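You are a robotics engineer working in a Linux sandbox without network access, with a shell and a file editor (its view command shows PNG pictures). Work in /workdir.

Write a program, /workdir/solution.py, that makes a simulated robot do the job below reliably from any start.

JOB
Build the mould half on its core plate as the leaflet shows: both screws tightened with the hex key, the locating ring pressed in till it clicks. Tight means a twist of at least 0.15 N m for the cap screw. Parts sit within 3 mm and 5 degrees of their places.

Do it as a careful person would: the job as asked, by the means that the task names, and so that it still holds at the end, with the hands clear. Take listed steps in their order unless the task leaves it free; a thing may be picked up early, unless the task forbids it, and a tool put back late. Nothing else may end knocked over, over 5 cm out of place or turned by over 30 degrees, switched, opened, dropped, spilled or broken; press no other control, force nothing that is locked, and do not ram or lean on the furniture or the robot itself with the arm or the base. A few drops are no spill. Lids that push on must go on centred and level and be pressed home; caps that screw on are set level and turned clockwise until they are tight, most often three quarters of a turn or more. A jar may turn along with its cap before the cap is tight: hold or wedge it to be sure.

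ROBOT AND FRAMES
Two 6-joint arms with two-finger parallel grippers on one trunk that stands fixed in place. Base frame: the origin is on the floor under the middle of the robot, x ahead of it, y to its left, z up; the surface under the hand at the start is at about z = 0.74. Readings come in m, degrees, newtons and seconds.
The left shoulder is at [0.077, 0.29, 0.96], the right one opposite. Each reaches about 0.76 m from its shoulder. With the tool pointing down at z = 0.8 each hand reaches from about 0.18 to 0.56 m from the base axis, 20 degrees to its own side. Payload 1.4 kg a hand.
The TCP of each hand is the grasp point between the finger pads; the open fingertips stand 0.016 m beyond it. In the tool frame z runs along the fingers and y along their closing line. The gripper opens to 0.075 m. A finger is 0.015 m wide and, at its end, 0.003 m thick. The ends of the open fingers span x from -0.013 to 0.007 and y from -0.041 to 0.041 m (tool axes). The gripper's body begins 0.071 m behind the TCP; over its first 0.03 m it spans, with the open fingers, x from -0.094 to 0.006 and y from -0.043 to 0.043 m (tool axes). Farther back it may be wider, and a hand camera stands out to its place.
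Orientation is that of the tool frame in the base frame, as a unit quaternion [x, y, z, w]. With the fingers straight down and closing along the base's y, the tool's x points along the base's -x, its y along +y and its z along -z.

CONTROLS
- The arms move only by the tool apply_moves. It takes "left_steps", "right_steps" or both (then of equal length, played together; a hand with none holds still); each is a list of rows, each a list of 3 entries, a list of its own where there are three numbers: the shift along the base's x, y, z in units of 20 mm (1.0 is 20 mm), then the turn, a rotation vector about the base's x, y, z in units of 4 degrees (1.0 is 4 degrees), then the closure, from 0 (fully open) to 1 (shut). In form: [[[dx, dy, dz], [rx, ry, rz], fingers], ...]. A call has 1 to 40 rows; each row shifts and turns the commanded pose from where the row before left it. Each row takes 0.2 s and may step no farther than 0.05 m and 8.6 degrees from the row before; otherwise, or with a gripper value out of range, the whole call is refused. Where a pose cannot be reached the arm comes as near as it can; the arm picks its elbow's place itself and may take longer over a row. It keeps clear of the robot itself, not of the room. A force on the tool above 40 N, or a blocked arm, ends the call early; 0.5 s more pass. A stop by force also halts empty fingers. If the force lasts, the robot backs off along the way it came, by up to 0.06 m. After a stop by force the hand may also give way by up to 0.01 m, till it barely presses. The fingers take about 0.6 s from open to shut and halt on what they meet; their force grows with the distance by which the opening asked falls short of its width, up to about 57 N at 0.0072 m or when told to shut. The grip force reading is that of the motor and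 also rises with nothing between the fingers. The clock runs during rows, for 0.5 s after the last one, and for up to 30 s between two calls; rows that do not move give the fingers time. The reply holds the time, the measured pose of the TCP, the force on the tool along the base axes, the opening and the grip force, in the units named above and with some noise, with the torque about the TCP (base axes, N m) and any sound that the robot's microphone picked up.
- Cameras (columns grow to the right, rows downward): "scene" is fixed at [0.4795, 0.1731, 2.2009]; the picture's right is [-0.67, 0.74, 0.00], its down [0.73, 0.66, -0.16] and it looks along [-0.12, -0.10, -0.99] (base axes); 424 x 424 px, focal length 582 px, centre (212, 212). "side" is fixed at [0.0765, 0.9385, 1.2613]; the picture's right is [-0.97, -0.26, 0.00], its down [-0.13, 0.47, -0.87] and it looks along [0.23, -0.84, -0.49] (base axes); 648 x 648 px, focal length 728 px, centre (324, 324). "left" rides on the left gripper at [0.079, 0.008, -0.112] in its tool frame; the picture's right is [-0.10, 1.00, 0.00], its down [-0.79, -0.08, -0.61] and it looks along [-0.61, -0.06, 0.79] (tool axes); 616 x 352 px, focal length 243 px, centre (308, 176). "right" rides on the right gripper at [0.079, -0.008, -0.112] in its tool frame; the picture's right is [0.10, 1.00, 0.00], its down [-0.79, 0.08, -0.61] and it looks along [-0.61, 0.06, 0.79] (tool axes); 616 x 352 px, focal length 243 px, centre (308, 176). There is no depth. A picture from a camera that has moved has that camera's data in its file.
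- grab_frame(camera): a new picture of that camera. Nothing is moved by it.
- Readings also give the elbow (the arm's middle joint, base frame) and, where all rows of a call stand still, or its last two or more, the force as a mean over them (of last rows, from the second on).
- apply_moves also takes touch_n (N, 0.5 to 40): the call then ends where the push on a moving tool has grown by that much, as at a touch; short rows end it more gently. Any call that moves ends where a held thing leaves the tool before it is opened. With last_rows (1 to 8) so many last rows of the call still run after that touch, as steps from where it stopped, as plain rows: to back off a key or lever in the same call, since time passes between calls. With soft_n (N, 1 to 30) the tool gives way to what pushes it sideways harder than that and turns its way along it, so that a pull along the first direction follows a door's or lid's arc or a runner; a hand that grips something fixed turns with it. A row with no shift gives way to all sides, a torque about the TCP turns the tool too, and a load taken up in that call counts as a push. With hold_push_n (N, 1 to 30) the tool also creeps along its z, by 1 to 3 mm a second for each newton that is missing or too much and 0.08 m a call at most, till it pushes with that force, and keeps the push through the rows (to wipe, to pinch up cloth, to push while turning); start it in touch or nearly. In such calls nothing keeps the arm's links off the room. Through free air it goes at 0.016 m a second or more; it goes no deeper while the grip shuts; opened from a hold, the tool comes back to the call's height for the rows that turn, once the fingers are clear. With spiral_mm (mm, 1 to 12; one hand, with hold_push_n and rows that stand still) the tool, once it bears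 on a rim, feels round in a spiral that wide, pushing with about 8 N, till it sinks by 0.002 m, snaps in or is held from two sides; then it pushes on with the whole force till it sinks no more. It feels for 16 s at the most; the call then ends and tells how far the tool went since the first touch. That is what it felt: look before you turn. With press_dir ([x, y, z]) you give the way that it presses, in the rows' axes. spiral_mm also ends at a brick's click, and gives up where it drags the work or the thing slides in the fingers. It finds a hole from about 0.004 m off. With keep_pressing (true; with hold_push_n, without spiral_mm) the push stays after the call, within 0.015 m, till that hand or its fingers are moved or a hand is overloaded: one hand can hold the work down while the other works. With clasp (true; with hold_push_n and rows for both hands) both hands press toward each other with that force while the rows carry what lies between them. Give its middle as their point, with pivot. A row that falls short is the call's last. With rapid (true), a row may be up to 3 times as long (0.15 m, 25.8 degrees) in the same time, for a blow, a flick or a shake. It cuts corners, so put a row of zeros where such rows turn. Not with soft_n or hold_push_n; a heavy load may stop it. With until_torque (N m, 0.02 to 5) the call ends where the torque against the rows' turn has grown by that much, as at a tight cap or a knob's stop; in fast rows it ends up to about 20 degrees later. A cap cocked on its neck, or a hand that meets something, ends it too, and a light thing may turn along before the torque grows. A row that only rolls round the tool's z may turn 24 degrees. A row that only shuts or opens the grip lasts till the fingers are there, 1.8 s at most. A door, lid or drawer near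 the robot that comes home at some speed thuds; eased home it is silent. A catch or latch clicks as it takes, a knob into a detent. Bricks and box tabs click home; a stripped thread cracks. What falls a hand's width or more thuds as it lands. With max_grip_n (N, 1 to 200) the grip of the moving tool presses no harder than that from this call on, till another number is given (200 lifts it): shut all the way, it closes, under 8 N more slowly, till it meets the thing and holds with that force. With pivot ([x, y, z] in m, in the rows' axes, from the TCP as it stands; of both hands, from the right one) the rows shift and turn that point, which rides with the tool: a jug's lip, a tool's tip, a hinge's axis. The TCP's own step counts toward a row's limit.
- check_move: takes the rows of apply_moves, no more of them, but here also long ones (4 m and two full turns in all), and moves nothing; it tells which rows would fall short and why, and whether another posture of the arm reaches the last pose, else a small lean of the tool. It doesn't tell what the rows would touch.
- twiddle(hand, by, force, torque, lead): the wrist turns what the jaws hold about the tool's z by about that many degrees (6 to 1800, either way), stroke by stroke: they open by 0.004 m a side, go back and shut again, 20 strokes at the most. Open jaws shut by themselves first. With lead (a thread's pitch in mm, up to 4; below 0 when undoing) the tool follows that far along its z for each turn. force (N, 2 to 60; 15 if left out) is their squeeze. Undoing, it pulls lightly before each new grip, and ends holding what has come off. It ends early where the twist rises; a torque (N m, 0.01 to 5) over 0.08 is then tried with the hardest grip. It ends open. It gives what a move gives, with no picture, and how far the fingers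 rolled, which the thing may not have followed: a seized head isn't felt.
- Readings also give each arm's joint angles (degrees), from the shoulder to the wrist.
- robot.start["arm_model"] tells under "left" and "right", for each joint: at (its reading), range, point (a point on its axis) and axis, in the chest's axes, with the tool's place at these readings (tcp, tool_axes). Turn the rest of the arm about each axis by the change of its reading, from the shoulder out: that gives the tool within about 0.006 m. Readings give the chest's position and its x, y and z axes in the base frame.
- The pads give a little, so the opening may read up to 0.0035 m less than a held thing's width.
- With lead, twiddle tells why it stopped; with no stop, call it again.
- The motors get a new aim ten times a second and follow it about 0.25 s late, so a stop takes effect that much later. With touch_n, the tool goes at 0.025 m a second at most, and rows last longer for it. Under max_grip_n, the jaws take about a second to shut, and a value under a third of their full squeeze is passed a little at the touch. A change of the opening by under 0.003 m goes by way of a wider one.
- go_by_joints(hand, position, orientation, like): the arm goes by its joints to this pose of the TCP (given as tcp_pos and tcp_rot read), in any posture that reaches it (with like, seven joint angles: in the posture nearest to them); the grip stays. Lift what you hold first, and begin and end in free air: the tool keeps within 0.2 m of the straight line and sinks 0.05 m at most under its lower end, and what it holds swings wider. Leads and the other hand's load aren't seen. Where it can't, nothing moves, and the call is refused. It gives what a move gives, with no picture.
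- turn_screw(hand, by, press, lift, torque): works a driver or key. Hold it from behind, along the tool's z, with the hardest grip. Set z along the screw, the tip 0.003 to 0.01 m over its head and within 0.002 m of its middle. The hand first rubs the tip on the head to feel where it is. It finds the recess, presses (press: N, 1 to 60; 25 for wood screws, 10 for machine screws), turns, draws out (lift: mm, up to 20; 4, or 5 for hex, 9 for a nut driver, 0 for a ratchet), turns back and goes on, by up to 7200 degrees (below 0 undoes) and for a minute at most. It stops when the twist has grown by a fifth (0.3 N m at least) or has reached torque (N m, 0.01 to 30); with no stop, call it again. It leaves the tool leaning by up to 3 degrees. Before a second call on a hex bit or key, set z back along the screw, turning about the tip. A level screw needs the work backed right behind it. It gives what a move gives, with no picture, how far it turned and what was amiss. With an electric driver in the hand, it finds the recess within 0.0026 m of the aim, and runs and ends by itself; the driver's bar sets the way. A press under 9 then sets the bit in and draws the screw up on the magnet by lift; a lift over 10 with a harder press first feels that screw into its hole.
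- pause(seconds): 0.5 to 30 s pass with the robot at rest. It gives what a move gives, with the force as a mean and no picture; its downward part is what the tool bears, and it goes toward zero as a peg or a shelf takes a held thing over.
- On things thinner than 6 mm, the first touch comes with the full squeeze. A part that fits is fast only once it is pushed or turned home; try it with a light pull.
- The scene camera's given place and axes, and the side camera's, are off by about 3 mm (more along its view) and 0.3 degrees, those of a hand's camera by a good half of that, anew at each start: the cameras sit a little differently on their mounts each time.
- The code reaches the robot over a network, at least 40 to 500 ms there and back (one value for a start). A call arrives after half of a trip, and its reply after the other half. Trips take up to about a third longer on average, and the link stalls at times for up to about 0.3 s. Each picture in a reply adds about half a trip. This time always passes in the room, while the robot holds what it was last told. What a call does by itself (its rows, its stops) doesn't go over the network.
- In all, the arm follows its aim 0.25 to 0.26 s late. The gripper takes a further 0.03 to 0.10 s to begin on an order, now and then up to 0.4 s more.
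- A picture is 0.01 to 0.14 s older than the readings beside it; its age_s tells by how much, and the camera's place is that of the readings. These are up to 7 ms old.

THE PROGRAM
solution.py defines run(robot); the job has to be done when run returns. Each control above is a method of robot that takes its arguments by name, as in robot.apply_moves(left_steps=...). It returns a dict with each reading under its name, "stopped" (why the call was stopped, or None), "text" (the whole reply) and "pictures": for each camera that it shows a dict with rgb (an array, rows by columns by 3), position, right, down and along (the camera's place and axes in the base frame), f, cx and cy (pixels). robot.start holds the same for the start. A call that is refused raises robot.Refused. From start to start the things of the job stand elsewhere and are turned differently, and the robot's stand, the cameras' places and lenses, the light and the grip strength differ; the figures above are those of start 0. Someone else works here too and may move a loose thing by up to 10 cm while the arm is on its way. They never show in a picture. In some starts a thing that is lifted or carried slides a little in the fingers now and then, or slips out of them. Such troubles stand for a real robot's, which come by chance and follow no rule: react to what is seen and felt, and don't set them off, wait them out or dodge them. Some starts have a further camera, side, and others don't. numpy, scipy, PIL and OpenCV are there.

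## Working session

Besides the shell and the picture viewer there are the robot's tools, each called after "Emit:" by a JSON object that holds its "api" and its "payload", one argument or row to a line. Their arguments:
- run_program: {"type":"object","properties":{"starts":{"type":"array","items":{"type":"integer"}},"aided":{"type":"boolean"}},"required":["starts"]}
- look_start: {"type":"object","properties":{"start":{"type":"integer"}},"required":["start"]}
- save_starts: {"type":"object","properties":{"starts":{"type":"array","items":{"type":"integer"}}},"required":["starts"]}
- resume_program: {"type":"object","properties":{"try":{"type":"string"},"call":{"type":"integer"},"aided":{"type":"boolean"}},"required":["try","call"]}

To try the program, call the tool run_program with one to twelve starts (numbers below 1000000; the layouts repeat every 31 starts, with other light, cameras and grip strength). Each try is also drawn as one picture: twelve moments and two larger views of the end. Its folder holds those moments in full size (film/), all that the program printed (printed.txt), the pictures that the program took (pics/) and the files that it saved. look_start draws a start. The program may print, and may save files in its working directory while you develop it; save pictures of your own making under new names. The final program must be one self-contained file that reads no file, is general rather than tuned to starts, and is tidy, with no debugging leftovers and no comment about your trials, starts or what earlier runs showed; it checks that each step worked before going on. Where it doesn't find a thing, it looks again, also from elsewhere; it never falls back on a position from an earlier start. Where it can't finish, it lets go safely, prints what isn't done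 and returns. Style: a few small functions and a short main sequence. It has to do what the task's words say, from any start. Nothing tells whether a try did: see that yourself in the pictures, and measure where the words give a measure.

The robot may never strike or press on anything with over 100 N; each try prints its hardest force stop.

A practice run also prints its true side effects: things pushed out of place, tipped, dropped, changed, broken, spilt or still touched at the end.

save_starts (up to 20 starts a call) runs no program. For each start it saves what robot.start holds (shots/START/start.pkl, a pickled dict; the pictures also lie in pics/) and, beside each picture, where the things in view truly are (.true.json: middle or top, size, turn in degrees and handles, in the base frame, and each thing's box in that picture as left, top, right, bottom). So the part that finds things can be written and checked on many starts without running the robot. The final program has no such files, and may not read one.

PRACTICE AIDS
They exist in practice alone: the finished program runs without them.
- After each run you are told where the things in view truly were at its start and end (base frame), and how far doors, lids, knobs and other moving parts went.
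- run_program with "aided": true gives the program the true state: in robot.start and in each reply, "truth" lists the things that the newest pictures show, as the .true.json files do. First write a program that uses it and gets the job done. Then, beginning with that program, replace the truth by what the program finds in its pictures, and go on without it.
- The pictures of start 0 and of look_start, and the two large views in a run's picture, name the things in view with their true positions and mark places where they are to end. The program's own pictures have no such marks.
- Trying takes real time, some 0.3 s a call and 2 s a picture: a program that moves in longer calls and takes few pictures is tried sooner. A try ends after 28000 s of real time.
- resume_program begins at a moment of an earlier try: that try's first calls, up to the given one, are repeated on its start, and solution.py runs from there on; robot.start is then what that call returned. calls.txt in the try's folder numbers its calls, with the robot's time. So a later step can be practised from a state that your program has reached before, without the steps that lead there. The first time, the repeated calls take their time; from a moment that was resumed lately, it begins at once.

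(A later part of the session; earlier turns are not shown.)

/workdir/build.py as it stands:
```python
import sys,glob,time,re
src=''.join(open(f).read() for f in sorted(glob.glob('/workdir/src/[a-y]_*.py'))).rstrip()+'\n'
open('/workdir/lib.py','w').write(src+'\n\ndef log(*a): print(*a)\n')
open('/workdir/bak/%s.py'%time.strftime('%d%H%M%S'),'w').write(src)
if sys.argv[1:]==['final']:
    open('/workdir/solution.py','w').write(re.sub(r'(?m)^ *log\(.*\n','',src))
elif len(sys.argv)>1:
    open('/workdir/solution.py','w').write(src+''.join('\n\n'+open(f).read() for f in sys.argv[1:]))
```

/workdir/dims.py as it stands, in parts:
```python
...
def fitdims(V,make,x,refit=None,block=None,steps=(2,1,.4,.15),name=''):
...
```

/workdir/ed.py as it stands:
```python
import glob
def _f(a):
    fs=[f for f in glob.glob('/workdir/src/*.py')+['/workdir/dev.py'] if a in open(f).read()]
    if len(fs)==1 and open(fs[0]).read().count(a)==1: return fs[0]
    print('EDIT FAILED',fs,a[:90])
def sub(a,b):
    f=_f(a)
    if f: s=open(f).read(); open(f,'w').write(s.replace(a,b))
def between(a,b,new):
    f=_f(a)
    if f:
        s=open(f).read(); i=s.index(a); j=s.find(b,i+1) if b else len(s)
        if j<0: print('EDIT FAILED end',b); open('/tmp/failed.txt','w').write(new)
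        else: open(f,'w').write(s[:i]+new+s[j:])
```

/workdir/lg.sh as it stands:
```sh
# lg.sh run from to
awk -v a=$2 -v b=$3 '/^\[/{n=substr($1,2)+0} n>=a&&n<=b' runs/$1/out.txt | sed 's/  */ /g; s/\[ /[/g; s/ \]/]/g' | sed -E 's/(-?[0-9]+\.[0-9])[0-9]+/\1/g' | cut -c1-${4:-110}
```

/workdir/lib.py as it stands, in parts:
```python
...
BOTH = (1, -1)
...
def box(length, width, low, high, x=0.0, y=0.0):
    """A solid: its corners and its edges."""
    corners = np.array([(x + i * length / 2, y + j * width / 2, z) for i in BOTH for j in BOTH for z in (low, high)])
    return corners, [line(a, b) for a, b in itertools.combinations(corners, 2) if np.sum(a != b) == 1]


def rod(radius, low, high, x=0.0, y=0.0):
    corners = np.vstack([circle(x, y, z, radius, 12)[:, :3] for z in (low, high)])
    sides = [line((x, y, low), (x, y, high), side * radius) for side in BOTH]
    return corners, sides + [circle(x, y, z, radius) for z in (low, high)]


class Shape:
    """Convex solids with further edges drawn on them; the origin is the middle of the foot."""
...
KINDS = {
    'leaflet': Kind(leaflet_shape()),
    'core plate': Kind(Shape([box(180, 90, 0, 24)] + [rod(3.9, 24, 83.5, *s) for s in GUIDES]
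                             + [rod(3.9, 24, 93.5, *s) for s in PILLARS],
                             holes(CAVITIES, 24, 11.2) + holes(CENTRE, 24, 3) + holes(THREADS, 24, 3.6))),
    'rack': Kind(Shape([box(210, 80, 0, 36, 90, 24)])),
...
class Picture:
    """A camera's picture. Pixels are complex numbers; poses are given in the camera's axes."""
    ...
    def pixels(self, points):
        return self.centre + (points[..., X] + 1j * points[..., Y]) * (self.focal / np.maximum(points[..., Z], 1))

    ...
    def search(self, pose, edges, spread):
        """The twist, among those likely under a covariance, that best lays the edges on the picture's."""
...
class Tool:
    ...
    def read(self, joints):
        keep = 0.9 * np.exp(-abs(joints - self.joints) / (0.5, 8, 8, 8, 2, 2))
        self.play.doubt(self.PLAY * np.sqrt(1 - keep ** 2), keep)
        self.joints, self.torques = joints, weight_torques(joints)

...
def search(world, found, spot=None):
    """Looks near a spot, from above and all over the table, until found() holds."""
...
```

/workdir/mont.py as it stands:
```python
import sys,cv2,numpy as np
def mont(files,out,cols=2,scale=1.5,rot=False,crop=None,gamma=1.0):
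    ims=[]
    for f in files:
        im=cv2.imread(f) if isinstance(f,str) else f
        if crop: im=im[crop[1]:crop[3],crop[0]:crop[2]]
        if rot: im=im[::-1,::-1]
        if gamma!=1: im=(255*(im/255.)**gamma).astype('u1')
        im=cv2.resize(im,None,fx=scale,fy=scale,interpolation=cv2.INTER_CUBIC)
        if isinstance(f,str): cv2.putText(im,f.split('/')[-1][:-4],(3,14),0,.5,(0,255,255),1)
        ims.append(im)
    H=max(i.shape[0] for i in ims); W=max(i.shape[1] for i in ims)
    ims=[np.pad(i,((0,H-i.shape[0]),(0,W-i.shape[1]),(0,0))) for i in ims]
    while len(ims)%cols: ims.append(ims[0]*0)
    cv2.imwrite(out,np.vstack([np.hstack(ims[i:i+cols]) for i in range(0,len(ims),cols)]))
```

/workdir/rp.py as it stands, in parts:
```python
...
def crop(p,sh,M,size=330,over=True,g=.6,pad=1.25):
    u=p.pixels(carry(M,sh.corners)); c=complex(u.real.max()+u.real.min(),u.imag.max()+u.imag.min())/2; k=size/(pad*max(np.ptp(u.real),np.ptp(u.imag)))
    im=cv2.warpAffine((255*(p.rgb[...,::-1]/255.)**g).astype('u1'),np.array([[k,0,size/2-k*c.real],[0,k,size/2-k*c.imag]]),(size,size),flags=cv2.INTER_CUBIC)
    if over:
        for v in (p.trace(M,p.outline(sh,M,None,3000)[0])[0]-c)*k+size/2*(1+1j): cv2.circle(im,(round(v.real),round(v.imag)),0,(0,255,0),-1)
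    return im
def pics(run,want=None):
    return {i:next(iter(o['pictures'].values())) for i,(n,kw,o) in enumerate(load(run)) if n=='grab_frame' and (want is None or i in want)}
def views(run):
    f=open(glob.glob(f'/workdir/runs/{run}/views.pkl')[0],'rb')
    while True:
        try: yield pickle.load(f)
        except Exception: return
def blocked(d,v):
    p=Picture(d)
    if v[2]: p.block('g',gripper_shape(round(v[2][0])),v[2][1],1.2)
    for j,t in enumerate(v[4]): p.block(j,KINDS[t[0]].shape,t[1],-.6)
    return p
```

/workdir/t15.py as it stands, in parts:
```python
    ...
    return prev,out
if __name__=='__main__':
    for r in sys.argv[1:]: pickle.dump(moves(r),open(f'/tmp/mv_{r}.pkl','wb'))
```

```bash
cd /workdir; cat > cr.py <<'EOF'
"""cr.py run name n..: crops around the nearest-to-centre thing of that name (raw + overlay)"""
from rp import *
def crops(run,name,N,size=260,pad=1.7,sel=None):
    P=pics(run,N); V={v[0]:v for v in views(run) if v[0] in N}; top,bot=[],[]
    for n in N:
        if n not in V: continue
        p=blocked(P[n],V[n]); c=[t for t in V[n][4] if t[0].startswith(name) and t[1][2,3]>20 and (sel is None or sel(t))]
        if not c: continue
        t=min(c,key=lambda t:abs(p.pixels(t[1][:3,3])-308-120j)-1000*t[2]); p.blockers=p.blockers[:1]
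        a,b=(crop(p,KINDS[t[0]].shape,t[1],size,o,pad=pad) for o in (False,True)); cv2.putText(a,str(n),(3,18),0,.6,(0,255,255),2); top.append(a); bot.append(b)
    return top,bot
if __name__=='__main__':
    a=sys.argv; top,bot=crops(a[1],a[2],[int(x) for x in a[3:] if x.isdigit()],sel=(lambda t:t[5] is None) if '-free' in a else None)
    mont(top+([] if '-raw' in a else bot),'v/a.png',min(len(top),6),1)
EOF
python - <<'EOF'
from cr import *
a,b=crops('010_start1','core ins',[145,147,201,207],sel=lambda t:t[5] is None); c,d=crops('010_start7','core ins',[72,74],sel=lambda t:t[5] is None)
mont(a+c+b+d,'v/a.png',6,1)
EOF
for r in 1:139 7:62 17:284 9:672; do awk -v n=${r#*:} '$1>=n-1&&$1<=n+4' runs/010_start${r%:*}/calls.txt | cut -c1-100; done
```

```text
138 254.7 s apply_moves
139 256.1 s apply_moves
140 258.0 s apply_moves
141 258.2 s grab_frame
142 260.5 s apply_moves
143 262.5 s apply_moves
61 122.0 s apply_moves
62 123.5 s apply_moves
63 125.5 s apply_moves
64 125.7 s grab_frame
65 128.7 s apply_moves
66 130.8 s apply_moves
283 738.3 s apply_moves
284 740.1 s apply_moves
285 742.3 s apply_moves
286 742.8 s grab_frame
287 746.1 s apply_moves
288 748.5 s apply_moves
671 1358.4 s grab_frame
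672 1360.5 s apply_moves
673 1361.2 s apply_moves
674 1362.6 s apply_moves
675 1365.1 s apply_moves
676 1367.0 s apply_moves
```

View /workdir/v/a.png

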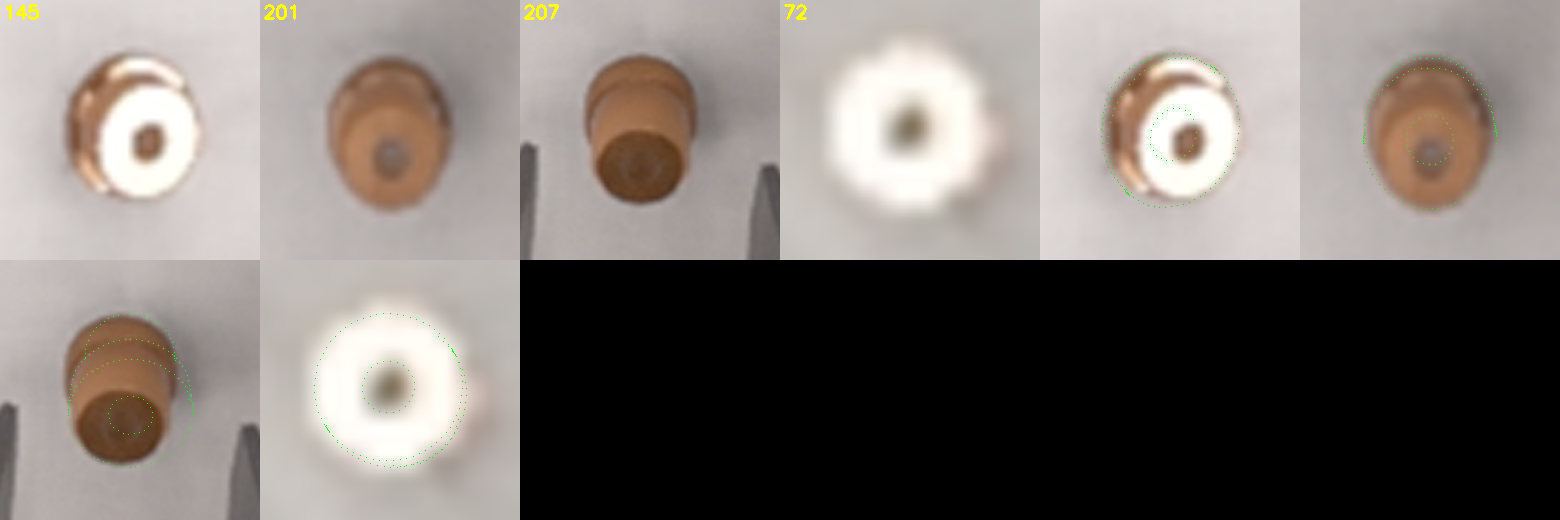

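```bash
cd /workdir; sh lg.sh 010_start17 387 573 100 | grep -v "confirm\|hold True" | head -90
```

```text
[387] left True [0.9 0.8 0.6] [0.0 0.1 -0.2 0.2 -0.1 -0.0]
[387] === STEP 10 install sprue puller t=954
[387] plan sprue puller right tilt 30 x 0 w 12 price 4.8 take 0.8 use 3.6 
[395] width 10.7 [-0.9 0.2 -1.8 0.1 0.2 -0.0]
[403] hold False [0.6 0.7 0.3] [0. 0. -0.0 0. 0. 0.]
[409] line 4 [0.5 0.0 -0. -0.0 0.0 -0.0]
[410] sink to 52 [1.3 -0.5 52.7 -0.0 -0.4 0.0]
[411] sink to 23 [2.6 -0.0 24.7 -0.1 -0.4 -0.0]
[412] sink to 12 [2.3 0.2 15.3 -0.0 -0.5 0.0]
[413] wiggled [1.5 -0.9 14.2 -0.0 -0.2 0.1]
[417] left True [0.7 0.2 1.1] [0.0 -0.1 0.6 0.3 0.0 -0.]
[417] === STEP 11 install ejector pin t=1023
[417] plan ejector pin right tilt 30 x 0 w 12 price 5.6 take 0.8 use 4.8 
[424] width 10.6 [-0.7 -0.3 -2.3 0.0 0.0 0.1]
[430] line 1 [-0.5 -0.4 -1.4 -0.0 0.2 0.0]
[431] sink to 64 [0.2 -0.0 64.4 -0.0 -0.0 -0.0]
[432] sink to 34 [-0.3 0.0 35.1 -0.0 0.0 -0.0]
[433] sink to 12 [0.4 -0.1 16.2 0.0 -0.1 -0.1]
[434] wiggled [0.3 -0.1 16.1 0.1 -0.2 -0.0]
[435] sink to 12 [0.6 -0.2 16.2 0.1 -0.2 -0.0]
[436] wiggled [0.5 -0.2 16.1 0.1 -0.3 0.0]
[440] left True [0.8 0.2 0.1] [0. -0.0 0. 0.1 -0.0 0.]
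[440] === STEP 12 install ejector pin t=1078
[440] plan ejector pin right tilt 20 x 0 w 12 price 5.7 take 0.4 use 4.3 
[447] width 10.9 [-1.3 -0.1 -2.0 0.0 -0.0 -0.0]
[452] hold False [0.5 0.8 0.4] [-0. 0. -0. -0. 0. -0.]
[460] jolt ejector pin [-10.4 -0.9 6.7 -0.5 6.3 -0.0] 0.6 0.7
[462] line 4 [0.0 0.3 0.7 -0.0 -0.6 -0.0]
[463] sink to 64 [1.8 0.1 74.2 -0.1 -0.8 -0.0]
[464] wiggled [-2.2 0.6 68.4 0.1 0.6 0.1]
[465] sink to 64 [-1.4 0.6 67.3 0.0 0.2 0.1]
[466] wiggled [-0.7 0.7 67.3 0.0 0.0 0.1]
[467] sink to 64 [-0.6 0.7 67.3 0.0 -0.0 0.1]
[468] wiggled [-0.4 0.6 67.2 0.0 -0.0 0.1]
[469] sink to 64 [-0.2 0.6 67.2 -0.1 -0.1 0.1]
[470] wiggled [-0.3 0.1 67.2 -0.0 -0.2 0.1]
[471] sink to 64 [-0.1 -0.2 67.7 -0.1 -0.2 -0.1]
[472] wiggled [-0.1 0.6 67.5 0.1 -0.2 0.0]
[476] jolt ejector pin [14.3 0.0 5.1 -0.0 -16.3 0.] 0.3 0.4
[484] line 4 [-51.7 4.6 5.0 -0.0 -0.9 -0.1]
[485] sink to 64 [-43.0 4.1 53.1 -0.0 -0.2 0.0]
[486] sink to 23 [-38.1 3.6 23.3 0.1 0.3 -0.0]
[487] sink to 10 [-38.7 4.1 22.1 0.2 0.5 -0.0]
[488] wiggled [-40.8 4.3 20.3 0.2 1.0 0.1]
[489] sink to 10 [-40.4 5.0 19.5 0.2 1.0 0.1]
[490] wiggled [-41.5 5.0 19.1 0.3 1.2 0.0]
[491] sink to 10 [-42.3 5.5 17.9 0.4 1.4 0.0]
[492] wiggled [-47.6 7.2 13.7 0.6 2.6 -0.1]
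[493] sink to 10 [-44.6 6.8 16.4 0.6 1.9 -0.0]
[494] wiggled [-43.0 6.5 16.6 0.6 1.6 0.0]
[498] left None [0.8 0.1 0.6] [0. 0.1 0.0 -0.3 -0. 0.]
[498] === STEP 13 install ejector pin t=1224
[498] plan ejector pin right tilt 30 x 0 w 12 price 5.7 take 0.8 use 4.2 
[506] width 10.7 [-0.4 -0.0 -2.4 -0.1 -0.0 -0.2]
[512] line 1 [0.9 0.0 1.1 0.1 -0.1 -0.1]
[513] sink to 64 [1.7 -0.3 64.7 0.0 -0.4 0.0]
[514] sink to 35 [11.1 -0.0 60.0 0.0 -2.8 -0.0]
[515] wiggled [4.0 -0. 60.9 -0.0 -0.8 0.2]
[516] sink to 31 [4.7 -1.5 33.0 -0.0 -0.7 0.0]
[517] sink to 10 [8. -0.7 28.6 -0.0 -1.6 0.1]
[518] wiggled [6.7 -0.6 29.8 0.0 -1.3 0.3]
[519] sink to 10 [8.3 -0.3 28.9 0.1 -1.7 0.3]
[520] wiggled [7.5 -0.4 29.6 0.0 -1.4 0.5]
[521] sink to 10 [8.5 -0.5 29.0 -0.0 -1.8 0.2]
[522] wiggled [7.2 1.0 29.0 0.0 -1.6 0.2]
[523] sink to 10 [9.0 -0.7 28.6 -0.0 -2.0 0.1]
[524] wiggled [8.1 0.4 29.1 0.1 -1.6 0.1]
[525] sink to 10 [9.9 0.6 28.4 0.0 -1.9 0.1]
[526] wiggled [8.8 -0.1 28.9 0.1 -1.7 0.2]
[534] line 2 [-0.6 -0.8 -0.3 0. 0.1 -0.1]
[535] sink to 64 [1.2 -0.3 66.3 -0.0 -0.2 0.0]
[536] sink to 36 [9.6 -0.8 60.1 -0.0 -2.3 -0.0]
[537] wiggled [4.6 -0.2 57.5 -0.0 -0.9 -0.1]
[538] sink to 28 [3.1 -0.1 31.0 0.1 -0.6 0.0]
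[539] sink to 10 [5.3 -0.3 27.2 -0. -1.1 -0.0]
[540] wiggled [4.2 -0.3 24.4 -0.0 -0.8 0.2]
[541] sink to 10 [4.4 -0.5 19.0 0.0 -1.1 0.1]
[542] wiggled [3.3 -0.2 18.3 0.2 -0.8 -0.]
[543] sink to 10 [3.9 0.5 16.7 0.2 -0.8 0.1]
[544] wiggled [3.6 0.5 15.8 0.3 -0.9 0.3]
[545] sink to 10 [3.9 0.5 15.7 0.2 -0.8 0.1]
[546] wiggled [3.0 -0.7 16.2 0.2 -0.8 0.2]
[550] left True [0.9 0.1 0.4] [-0.0 -0.0 -0.0 0.2 -0.2 0.]
[550] === STEP 14 install ejector pin t=1377
[550] plan ejector pin right tilt 30 x 0 w 12 price 5.4 take 0.8 use 4.0 
[557] width 10.3 [-0.7 -0.5 -1.3 -0.1 0.2 -0.2]
[563] line 1 [-0.0 -0.2 -0.4 -0.0 -0.0 -0.0]
[564] sink to 64 [1.2 0.2 65.0 0.1 -0.3 0.]
[565] sink to 35 [0.1 0.8 37.3 0.0 -0.3 0.1]
[566] sink to 10 [0.7 0.0 14.2 0.0 -0.2 0.1]
```

```bash
cd /workdir; sh lg.sh 010_start14 370 445 100 | grep -v "confirm" | head -50; sh lg.sh 010_start9 668 760 120 | head -20
```

```text
[370] width 10.5 [-0.2 -1.4 -2.3 -0.1 -0.0 0.1]
[372] hold True [0.9 0.7 4.3] [0.1 1.7 -0.1 1.5 -0.4 0.0]
[375] hold False [0.3 0.7 2.0] [0. 0. 0. 0. -0. 0.]
[377] hold True [0.3 0.7 10.4] [34.3 -0.2 -0.6 -0.1 -31.7 -0.]
[380] hold False [0.3 0.7 3.1] [0.0 -0. -0. 0. -0. -0.]
[383] hold False [0.3 0.7 4.1] [0. -0. 0. -0. -0. -0.]
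[386] hold True [0.3 0.7 0.3] [-9.7 -0.2 -1.2 -0.1 8.4 -0.]
[386] line 4 [5.0 -0.5 -7.2 -0.3 -3.5 -0.1]
[387] sink to 64 [-1.7 -0.7 60.2 0.3 -1.5 -0.1]
[388] sink to 30 [-1.5 0.5 50.5 1. -1.3 -0.3]
[389] wiggled [-2.4 -0.1 52.4 0.5 -0.8 0.0]
[390] sink to 22 [-1.8 0.2 50.2 0.7 -1.5 -0.1]
[391] wiggled [-0.2 -1.1 52.6 0.4 -1.5 0.0]
[392] sink to 23 [0.2 0.2 50.3 1.0 -2.2 -0.1]
[393] wiggled [-2.8 -1.5 52.0 0.2 -0.9 0.1]
[394] sink to 22 [-1.5 -0.6 49.6 1.0 -1.4 -0.3]
[395] wiggled [-2. -2.6 51.6 0.1 -1.1 0.1]
[396] sink to 22 [-0.7 -1.2 49.4 1.2 -1.8 -0.3]
[397] wiggled [-3.1 -2.9 50.4 0.5 0.9 -1.3]
[401] jolt ejector pin [-16.4 -0.8 15.0 0.0 10.9 0.0] 0.2 0.5
[401] hold True [0.5 0.7 8.2] [-16.4 -0.8 14.8 0.0 10.9 0.0]
[403] jolt ejector pin [-5.8 -0.5 23.8 -0.4 4.7 -0.0] 0.3 0.5
[404] hold False [0.0 1. 3.6] [0. 0. -0. 0. -0. -0.]
[407] hold False [0.1 1. 4.1] [0. 0. -0. 0. -0. -0.]
[407] line 2 [-0.9 0.0 -1.6 -0.1 0.2 -0.2]
[408] sink to 64 [0.4 0.1 66.8 -0.0 -0.0 -0.2]
[409] wiggled [0.1 -0.4 67.2 -0.0 -0.1 0.0]
[410] sink to 64 [-0.2 -0.2 67.1 0.0 -0.0 0.0]
[411] wiggled [-0.0 -0.6 67.2 0.0 -0. -0.0]
[412] sink to 64 [-0.2 -0.4 67.0 0.0 0. -0.0]
[413] wiggled [-0.7 -0.7 67.2 -0.0 0.1 0.0]
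[414] sink to 64 [0.1 -0.5 67.3 0.0 -0.1 -0.0]
[415] wiggled [-1.1 -1.5 67.2 -0.2 0.1 0.0]
[416] sink to 64 [-0.5 -1.1 67.0 -0.1 0.0 0.0]
[417] wiggled [-1.3 -1.9 67.3 -0.5 0.1 0.0]
[420] jolt ejector pin [-11.3 -1. 22.1 -0.8 8.8 -0.0] 0.1 0.5
[421] hold True [0.3 1. 0.4] [-0.7 -0.5 1.1 -0.0 -0.7 0.0]
[424] jolt ejector pin [-9.0 -0.2 2.6 -0.1 7.5 -0.1] 0.3 0.4
[424] hold True [0.4 0.9 0.8] [-9.0 -0.2 2.6 -0.1 7.5 -0.1]
[426] hold True [0.4 0.9 0.4] [-0.2 0.0 0.1 -0.0 -0.0 -0.0]
[428] hold True [0.4 0.9 0.4] [0.3 -0.0 -0.2 -0.0 -0.1 -0.0]
[428] line 3 [-0.3 -0.7 -0.4 -0.1 -0.0 -0.1]
[429] sink to 64 [0.5 0.0 64.9 -0.1 -0.4 -0.1]
[430] sink to 35 [-3.3 -0.9 40.6 -0.2 0.3 -0.0]
[431] wiggled [-3.5 -1.3 38.5 -0.1 0.7 0.0]
[432] sink to 10 [-4.4 -0.9 31.2 0.0 0.7 -0.0]
[433] wiggled [-4. -1.1 32.2 0.1 0.7 0.0]
[434] sink to 10 [-3.6 -0.8 31.0 0.0 0.4 0.0]
[435] wiggled [-3.9 -1. 32.2 0.0 0.6 -0.0]
[436] sink to 10 [-3.8 -1.0 30.9 0.0 0.6 -0.0]
[674] width 11.8 [0.3 0.4 -1.1 -0.3 -0.1 -0.0]
[675] TROUBLE
the cap screw slipped out of the fingers
[688] found cap screw [616.0 -168.4 743.5] [-0.0 -1. 0.0] [0.6 1. 0.0]
[688] TROUBLE
no arm can bring the cap screw to its place
[689] TROUBLE
no arm can bring the cap screw to its place
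[689] TROUBLE
no arm can bring the cap screw to its place
[689] TROUBLE
no arm can bring the cap screw to its place
[689] TROUBLE
no arm can bring the cap screw to its place
[689] === STEP 21 free_hands t=1393
Not done: fitting the cap screw, tightening a cap screw, tightening a cap screw, fitting the locating ring, pressing the
END calls 689 real 1857 cpu 34
```

```bash
cd /workdir; python - <<'EOF'
from cr import *
h=lambda t:t[2]
a,b=crops('010_start14','ejector pin',[372,374],sel=h,pad=1.5); c,d=crops('010_start17','ejector pin',[449,451,508,512],sel=h,pad=1.5)
mont(a+c+b+d,'v/a.png',6,1)
EOF
```

```text
(no output)
```

View /workdir/v/a.png

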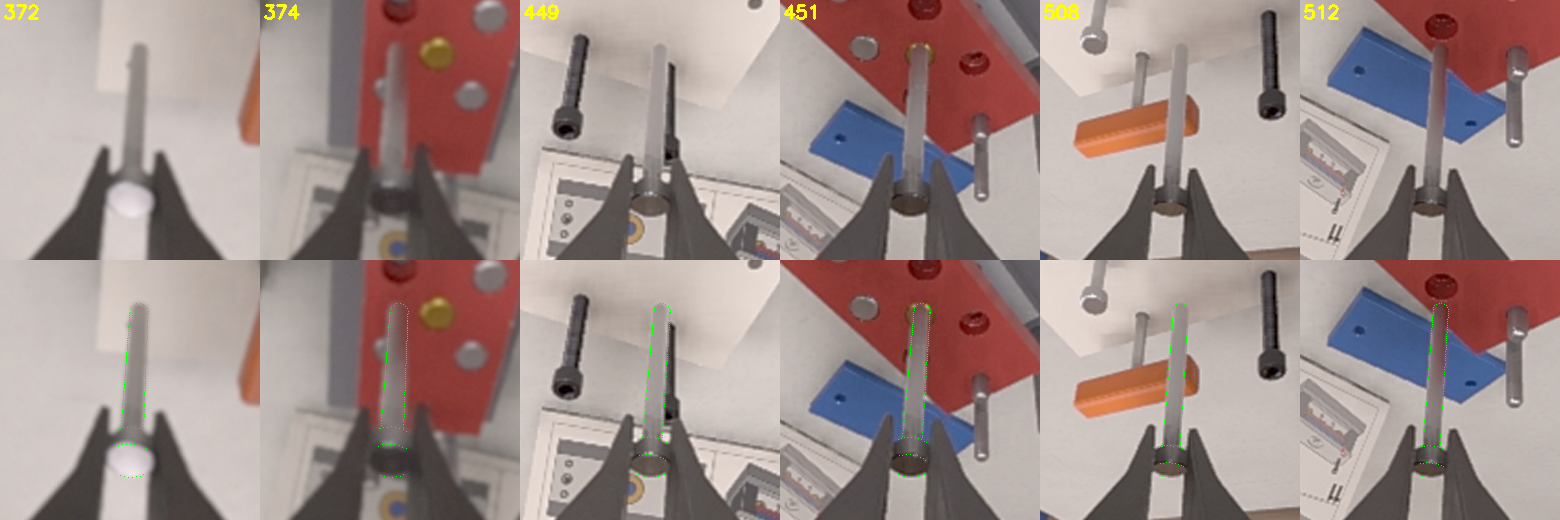

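```bash
cd /workdir; for r in 4 5 22; do echo "# $r"; grep -A400 "STEP 21" runs/010_start$r/out.txt | grep "plan\|jolt\|sink\|stroke\|width\|left \|not go" | head -12 | sed 's/  */ /g' | cut -c1-100; done; cat dims.py
```

```text
# 4
[569] plan hex key right tilt 38 x 0 w 15 price 26.0 take 4.2 use 12.4 
[578] width 14.9 [ 0.17 -0.61 -0.55 0.03 -0.29 -0.1 ]
[580] stroke 21.81365275243732 85 75
[724] sink to 25 [-1.42 3.29 28.5 0.44 0.04 0.18]
[726] sink to 25 [-0.98 3.94 28.49 0.8 0.07 0.05]
[728] sink to 25 [-0.8 2.9 28.64 0.69 0.06 -0.18]
[730] sink to 25 [-1.16 2.47 28.65 0.62 0.42 -0.04]
[732] sink to 25 [-1.44 2.48 28.26 0.45 -0.2 0.16]
[743] sink to 25 [-0.56 2.29 29.03 0.61 0.05 0.1 ]
[745] sink to 25 [-0.43 1.69 28.82 0.31 -0.24 0.16]
[747] sink to 25 [-0.15 1.19 28.8 0.48 -0.21 0.14]
[749] sink to 25 [-1.48 -0.02 28.57 0.29 -0.03 0.14]
# 5
[486] plan hex key right tilt 52 x 0 w 15 price 17.4 take 2.3 use 12.3 
[493] width 14.8 [ 0.58 0.7 -0.43 0.14 -0.11 0.24]
[495] stroke 15.144586728247663 110 135
[575] jolt hex key [-0.98 0.01 -0.61 0.07 0.59 -0.14] 0.5239426142142755 0.6450073344926982
[678] sink to 25 [ 0.6 -0.83 26.56 0.16 -0.13 -0.02]
[679] sink to -1 [ 0.78 0.05 0.16 0.11 -0.23 -0.13]
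[683] left True [0.35 0.78 5.1 ] [-0.04 -0.17 -0.72 0.68 -0.67 0.18]
[683] plan hex key right tilt 10 x 0 w 15 price 10.4 take 0.3 use 10.1 
[692] width 14.8 [-0.95 -0.24 -1.35 0.05 0.05 0.06]
[694] stroke 10.092515239278725 130 195
[698] jolt hex key [ 0.2 0.08 10.22 0.05 0.46 0.08] 0.44746154628254914 0.5781567557789713
[740] jolt hex key [ -0.55 0.45 -10.01 -0.65 0.77 0.03] 0.5381057284149933 0.6427677285037716
# 22
[579] plan hex key right tilt 10 x 0 w 15 price 9.4 take 0.9 use 8.4 
[586] width 15.2 [-0.97 -0.41 -3.6 0.14 0.28 -0.04]
[588] stroke 8.545909141089917 115 195
[771] sink to 25 [ 1.24 0.19 27.4 0.14 -0.14 -0.23]
[772] sink to -1 [ 0.57 0.41 2.06 0.3 -0.15 -0.14]
[777] jolt hex key [-0.51 0.13 12.69 0.29 -2.88 -0.51] 0.6290726573641041 0.7714418491234503
[777] left True [ 0.77 0.97 11.02] [-0.24 0.14 12.17 0.27 -2.94 -0.48]
[777] plan hex key right tilt 10 x 0 w 15 price 10.1 take 0.9 use 9.2 
[784] width 15.1 [ 0.25 -1.67 -1.36 -0.24 -0.14 -0.08]
[786] jolt hex key [-3.2 1.83 -4.33 1.75 2.27 0.28] 0.543418441436968 0.677228813461585
[786] stroke 9.213054025806859 135 195
[975] sink to 25 [ 1.05 1.36 36.86 0.59 -0.39 -0.01]
from rp import *
def fitdims(V,make,x,refit=None,block=None,steps=(2,1,.4,.15),name=''):
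    x=np.array(x,float)
    def score(x):
        sh=make(*x); tot=0
        for p,M in V:
            p.blockers=[]; p.block(0,gripper_shape(75),inv(p.mount),4) if hasattr(p,'mount') else 0
            if block: p.block(1,block,M,-.4)
            E,_=p.outline(sh,M,None,4000)
            if len(E)<20: continue
            u,n,L,J=p.leverage(M,E); o,c=p.nearest_edges(u,n,R)
            if refit is not None:
                d=np.zeros(6)
                for _ in range(3): W=c/(1+((o-J@d)/.6)**2)**2; d=np.linalg.solve(J.T*W@J+np.diag(1/np.square(refit)),J.T@(W*o))
                o=o-J@d
            tot+=np.mean(c/(1+(o/(R/3))**2))
        return tot/len(V)
    for st in steps:
        R=4 if st>=1 else 2; best=score(x)
        for rep in range(2):
          for i in range(len(x)):
            for sg in (1,-1):
                while True:
                    y=x.copy(); y[i]+=sg*st*(1 if abs(x[i])>12 else .3); s=score(y)
                    if s<=best: break
                    x,best=y,s
    print(name,len(V),x,'%.3f'%best,flush=True); return x
def views(D,k,n=16):
    out=[]
    for d in sorted([d for d in D if d[1]==k],key=lambda d:norm(d[3][:3,3]))[:n]:
        p=Picture(d[2]); p.mount=shift(79.1,8*d[4],-112.4)@turn(Z,90+5.6*d[4])@turn(X,-37.73); out.append((p,d[3]))
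    return out
if __name__=='__main__':
    D=pickle.load(open('views.pkl','rb')); V=views(D,'rack',24); B=SHAPES['rack']
    fitdims(V,lambda x,y,L,W,a,b,r:Shape([box(L,W,a,b,x,y),rod(r,6,a,x,y)]),(140,50,70,14,77,91,3),block=B,name='key')
    fitdims(V,lambda x,y,r,R,a,b:Shape([s for d in (0,45) for s in (rod(r,6,a,x+d,y),rod(R,a,b,x+d,y))]),(22.5,50,4,6.5,88,96),block=B,name='screw')
    fitdims(V,lambda x,y,r,R,a,b:Shape([s for d in (0,45,90,135) for s in (rod(r,6,a,x+d,y),rod(R,a,b,x+d,y))]),(0,0,3,6,70,75),block=B,name='pin')
    fitdims(V,lambda x,y,r,R,a,b:Shape([rod(r,6,a,x,y),rod(R,a,b,x,y)]),(180,0,3,6,58,63),block=B,name='puller')
    P=(.5,.5,.3,.2,.2,1); st=(.4,.15)
    fitdims(V,lambda L,W,H:Shape([box(L,W,0,H,90,25)]),(210,80,36),P,name='rack',steps=st)
    fitdims(views(D,'core insert',30),lambda r,R,a,b,h:Shape([rod(r,0,a),rod(R,a,b)],holes(CENTRE,b,h)),(9,11,18,23,3.8),P,name='insert',steps=st)
    fitdims(views(D,'return spring',30),lambda R,b,h:Shape([rod(R,0,b)],holes(CENTRE,b,h)),(9.7,26,4.8),P,name='spring',steps=st)
    fitdims(views(D,'spacer block'),lambda L,W,H,h:Shape([box(L,W,0,H)],holes([(0,-18),(0,0),(0,18)],H,h)),(24,56,62,4.2),P,name='spacer',steps=st)
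    fitdims(views(D,'pin retainer'),lambda L,W,H,g,h:Shape([box(L,W,0,H)],holes(GUIDES,H,g)+holes(CAVITIES+CENTRE,H,h)),(116,56,12,4.2,6.55),P,name='ret',steps=st)
    fitdims(views(D,'support plate'),lambda L,W,H,g,h:Shape([box(L,W,0,H)],holes(GUIDES,H,g)+holes(CAVITIES+CENTRE,H,h)),(116,56,10,4.2,3.15),P,name='sup',steps=st)
```

```bash
cd /workdir; python - <<'EOF'
from cr import *
h=lambda t:True
a,b=crops('010_start22','hex key',[581,583,588,590,777],sel=h,pad=1.3,size=310); c,d=crops('010_start5','hex key',[488,490,495,694,698],sel=h,pad=1.3,size=310)
mont(b+d,'v/a.png',5,1)
EOF
```

```text
(no output)
```

View /workdir/v/a.png

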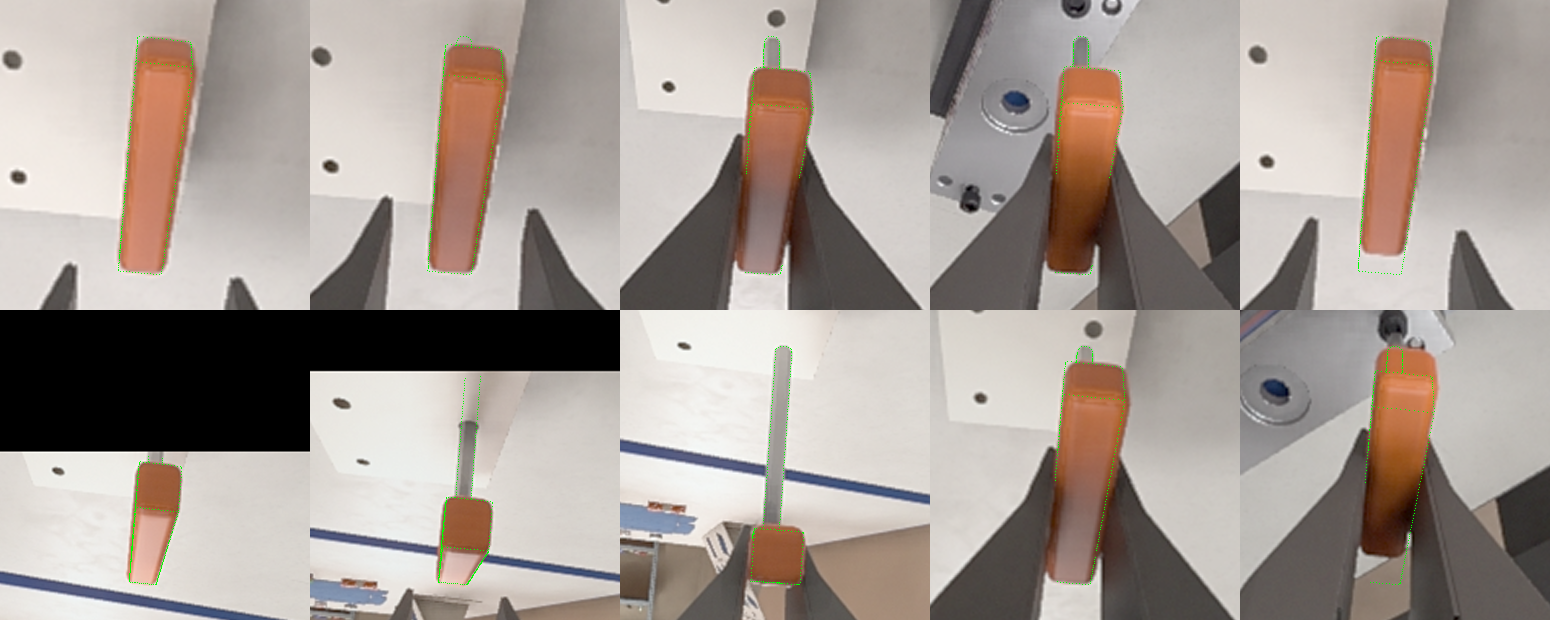

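```bash
cd /workdir; python - <<'EOF'
from ed import *
sub('''def rod(radius, low''','''def rounded(solid, radius):
    """A box grown all round by a radius; only its outline shows."""
    ways = np.array([way for way in itertools.product((-1, 0, 1), repeat=3) if any(way)])
    corners = solid[0][:, None] + radius * ways / norm(ways, axis=1, keepdims=True)
    return corners.reshape(-1, 3), [edge + np.eye(7)[6] * side * radius for edge in solid[1] for side in BOTH]


def rod(radius, low''')
EOF
python build.py; cat > d2.py <<'EOF'
from dims import fitdims
from rp import *
def collect(runs,name,pick,n=8):
    out=[]
    for r in runs:
        V=[(v,t) for v in views(r) if v[1] for t in v[4] if t[0]==name and pick(v,t)]
        V=sorted(V,key=lambda x:norm(x[1][1][:3,3]))[:3*n:3]; P=pics(r,[v[0] for v,t in V])
        for v,t in V:
            p=Picture(P[v[0]]); p.mount=inv(v[2][1]); out.append((p,t[1]))
    return out
if __name__=='__main__':
    R=['010_start%d'%i for i in (4,5,22,17,9,13,14)]
    V=collect(R,'rack',lambda v,t:t[3] and t[4][1]>.6 and v[0]<500 and any(x[0]=='hex key' and x[5]=='rack' and x[4] and x[4][1]>.7 for x in v[4]),6)
    B=KINDS['rack'].shape
    fitdims(V,lambda x,y,L,W,a,b,r,q:Shape([rounded(box(L-2*q,W-2*q,a+q,b-q,x,y),q),rod(r,6,a,x,y)]),(140,48,70,16,77,93,3,3),block=B,name='key',steps=(1,.4,.15))
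    fitdims(V,lambda x,y,r,R,a,b:Shape([s for d in (0,45) for s in (rod(r,6,a,x+d,y),rod(R,a,b,x+d,y))]),(22.5,48,3.6,6.2,88,95),block=B,name='screw',steps=(1,.4,.15))
EOF
time python d2.py
```

```text
key 41 [140.    48.    69.65  16.    76.6   94.     3.22   3.99] 0.790
screw 41 [22.5  48.    3.6   6.11 87.15 94.85] 0.595
real	0m12.244s
user	0m11.309s
sys	0m0.770s
```

```bash
cd /workdir; cat > hs.py <<'EOF'
"""hs.py RUN: per kind, the correction of the first look after a grip, and whether the first sink passed"""
import re,glob,sys,collections,numpy as np
np.set_printoptions(precision=1,suppress=True,linewidth=150)
D=collections.defaultdict(list)
for f in glob.glob('runs/%s*/out.txt'%sys.argv[1]):
    L=open(f).read().split('\n')
    for i,l in enumerate(L):
        m=re.search(r'plan (\w+ \w+) \w+ tilt (-?\d+)',l)
        if m: name,tilt=m[1],int(m[2])
        if ' width ' in l:
            n=int(l[1:l.index(']')]); c=np.zeros(6)
            for k in L[i+1:i+3]:
                if k.startswith('[%d]'%(n+2)) and ' hold ' in k: c=np.array(k[k.rindex('[')+1:-1].split(),float)
            nxt=[k for k in L[i+1:i+30] if re.search('sink|wiggled|left ',k)][:2]
            D[name].append((tilt,float(l.split()[2]),len(nxt)>1 and 'wiggled' in nxt[1],*c))
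for k,v in D.items():
    v=np.array(v)
    for lo,hi in ((-20,15),(15,34),(34,99)):
        s=v[(v[:,0]>lo)&(v[:,0]<=hi)]
        if len(s): print('%-14s tilt<%d n=%2d w %.1f caught %d'%(k,hi,len(s),np.median(s[:,1]),s[:,2].sum()),s[:,3:].mean(0),s[:,3:].std(0))
EOF
python hs.py 010
```

```text
core insert    tilt<15 n=26 w 20.6 caught 1 [ 0.5 -0.   0.   0.  -0.7  0. ] [0.4 0.1 0.1 0.2 0.5 0. ]
core insert    tilt<34 n=12 w 20.6 caught 1 [ 0.6 -0.   0.   0.1 -1.   0. ] [0.2 0.2 0.2 0.4 0.4 0. ]
core insert    tilt<99 n= 4 w 20.6 caught 0 [ 0.5  0.   0.   0.  -0.8  0. ] [0.4 0.1 0.1 0.2 0.5 0. ]
support plate  tilt<15 n= 1 w 55.5 caught 0 [0. 0. 0. 0. 0. 0.] [0. 0. 0. 0. 0. 0.]
support plate  tilt<34 n= 6 w 55.4 caught 3 [-0.5 -0.  -0.  -0.   0.1 -0. ] [0.5 0.1 0.1 0.  0.1 0.1]
support plate  tilt<99 n= 1 w 55.3 caught 0 [ 0.9  0.1 -0.1  0.   0.5  0.1] [0. 0. 0. 0. 0. 0.]
return spring  tilt<15 n= 9 w 18.7 caught 1 [ 0. -0.  0.  0.  0.  0.] [0.2 0.1 0.1 0.2 0.7 0. ]
return spring  tilt<34 n= 4 w 18.5 caught 1 [0. 0. 0. 0. 0. 0.] [0. 0. 0. 0. 0. 0.]
return spring  tilt<99 n= 1 w 18.6 caught 0 [0. 0. 0. 0. 0. 0.] [0. 0. 0. 0. 0. 0.]
pin retainer   tilt<15 n= 4 w 55.8 caught 0 [ 0.3  0.   0.   0.1 -0.   0. ] [0.5 0.1 0.  0.2 0.  0.1]
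pin retainer   tilt<34 n= 2 w 56.0 caught 0 [0. 0. 0. 0. 0. 0.] [0. 0. 0. 0. 0. 0.]
pin retainer   tilt<99 n= 1 w 55.3 caught 0 [0. 0. 0. 0. 0. 0.] [0. 0. 0. 0. 0. 0.]
sprue puller   tilt<15 n= 3 w 10.6 caught 0 [-0.1  0.4 -0.1  0.4  0.   0. ] [0.1 0.6 0.1 0.6 0.  0. ]
sprue puller   tilt<34 n= 4 w 10.7 caught 0 [ 0.   0.2 -0.   0.2  0.   0. ] [0.5 0.7 0.  0.7 0.4 0. ]
ejector pin    tilt<15 n=12 w 10.4 caught 2 [-0.   0.4 -0.1  0.4 -0.3  0. ] [0.5 0.6 0.1 0.5 0.4 0. ]
ejector pin    tilt<34 n=16 w 10.6 caught 1 [ 0.1  0.5 -0.   0.4 -0.   0. ] [0.5 0.7 0.1 0.6 0.4 0. ]
ejector plate  tilt<34 n= 4 w 55.2 caught 1 [ 0.2  0.  -0.4  0.1 -0.2  0.2] [0.6 0.1 0.3 0.1 0.1 0.3]
ejector plate  tilt<99 n= 1 w 55.3 caught 1 [-0.9  0.1 -0.4  0.  -0.   0. ] [0. 0. 0. 0. 0. 0.]
spacer block   tilt<15 n= 4 w 55.7 caught 0 [0. 0. 0. 0. 0. 0.] [0. 0. 0. 0. 0. 0.]
spacer block   tilt<34 n= 4 w 55.7 caught 0 [0. 0. 0. 0. 0. 0.] [0. 0. 0. 0. 0. 0.]
spacer block   tilt<99 n= 2 w 55.8 caught 1 [-0.4  0.  -0.   0.   0.2  0.2] [0.4 0.  0.  0.  0.2 0.2]
clamp plate    tilt<15 n= 2 w 55.9 caught 0 [ 0.2 -0.2 -0.1 -0.6 -0.4 -0.1] [0.2 0.2 0.1 0.6 0.4 0.1]
clamp plate    tilt<34 n= 3 w 55.8 caught 0 [-0.2  0.  -0.2 -0.1 -0.   0. ] [0.3 0.  0.3 0.1 0.1 0. ]
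cap screw      tilt<15 n= 1 w 11.8 caught 0 [0. 0. 0. 0. 0. 0.] [0. 0. 0. 0. 0. 0.]
cap screw      tilt<34 n= 8 w 11.7 caught 1 [-0.4 -0.  -0.  -0.   0.2 -0. ] [0.3 0.7 0.  0.5 0.2 0. ]
cap screw      tilt<99 n= 1 w 11.4 caught 0 [-0.9  1.4  0.1  1.   0.5 -0. ] [0. 0. 0. 0. 0. 0.]
hex key        tilt<15 n= 3 w 15.1 caught 3 [-0.4  0.9 -1.5  0.9 -0.1  0.2] [1.8 0.8 2.  0.7 1.9 0.1]
hex key        tilt<99 n= 4 w 41.9 caught 4 [-0.7  0.3  0.5  0.1  0.2  0.2] [0.9 1.1 0.2 1.  0.5 0.2]
locating ring  tilt<34 n= 1 w 34.5 caught 1 [0. 0. 0. 0. 0. 0.] [0. 0. 0. 0. 0. 0.]
```

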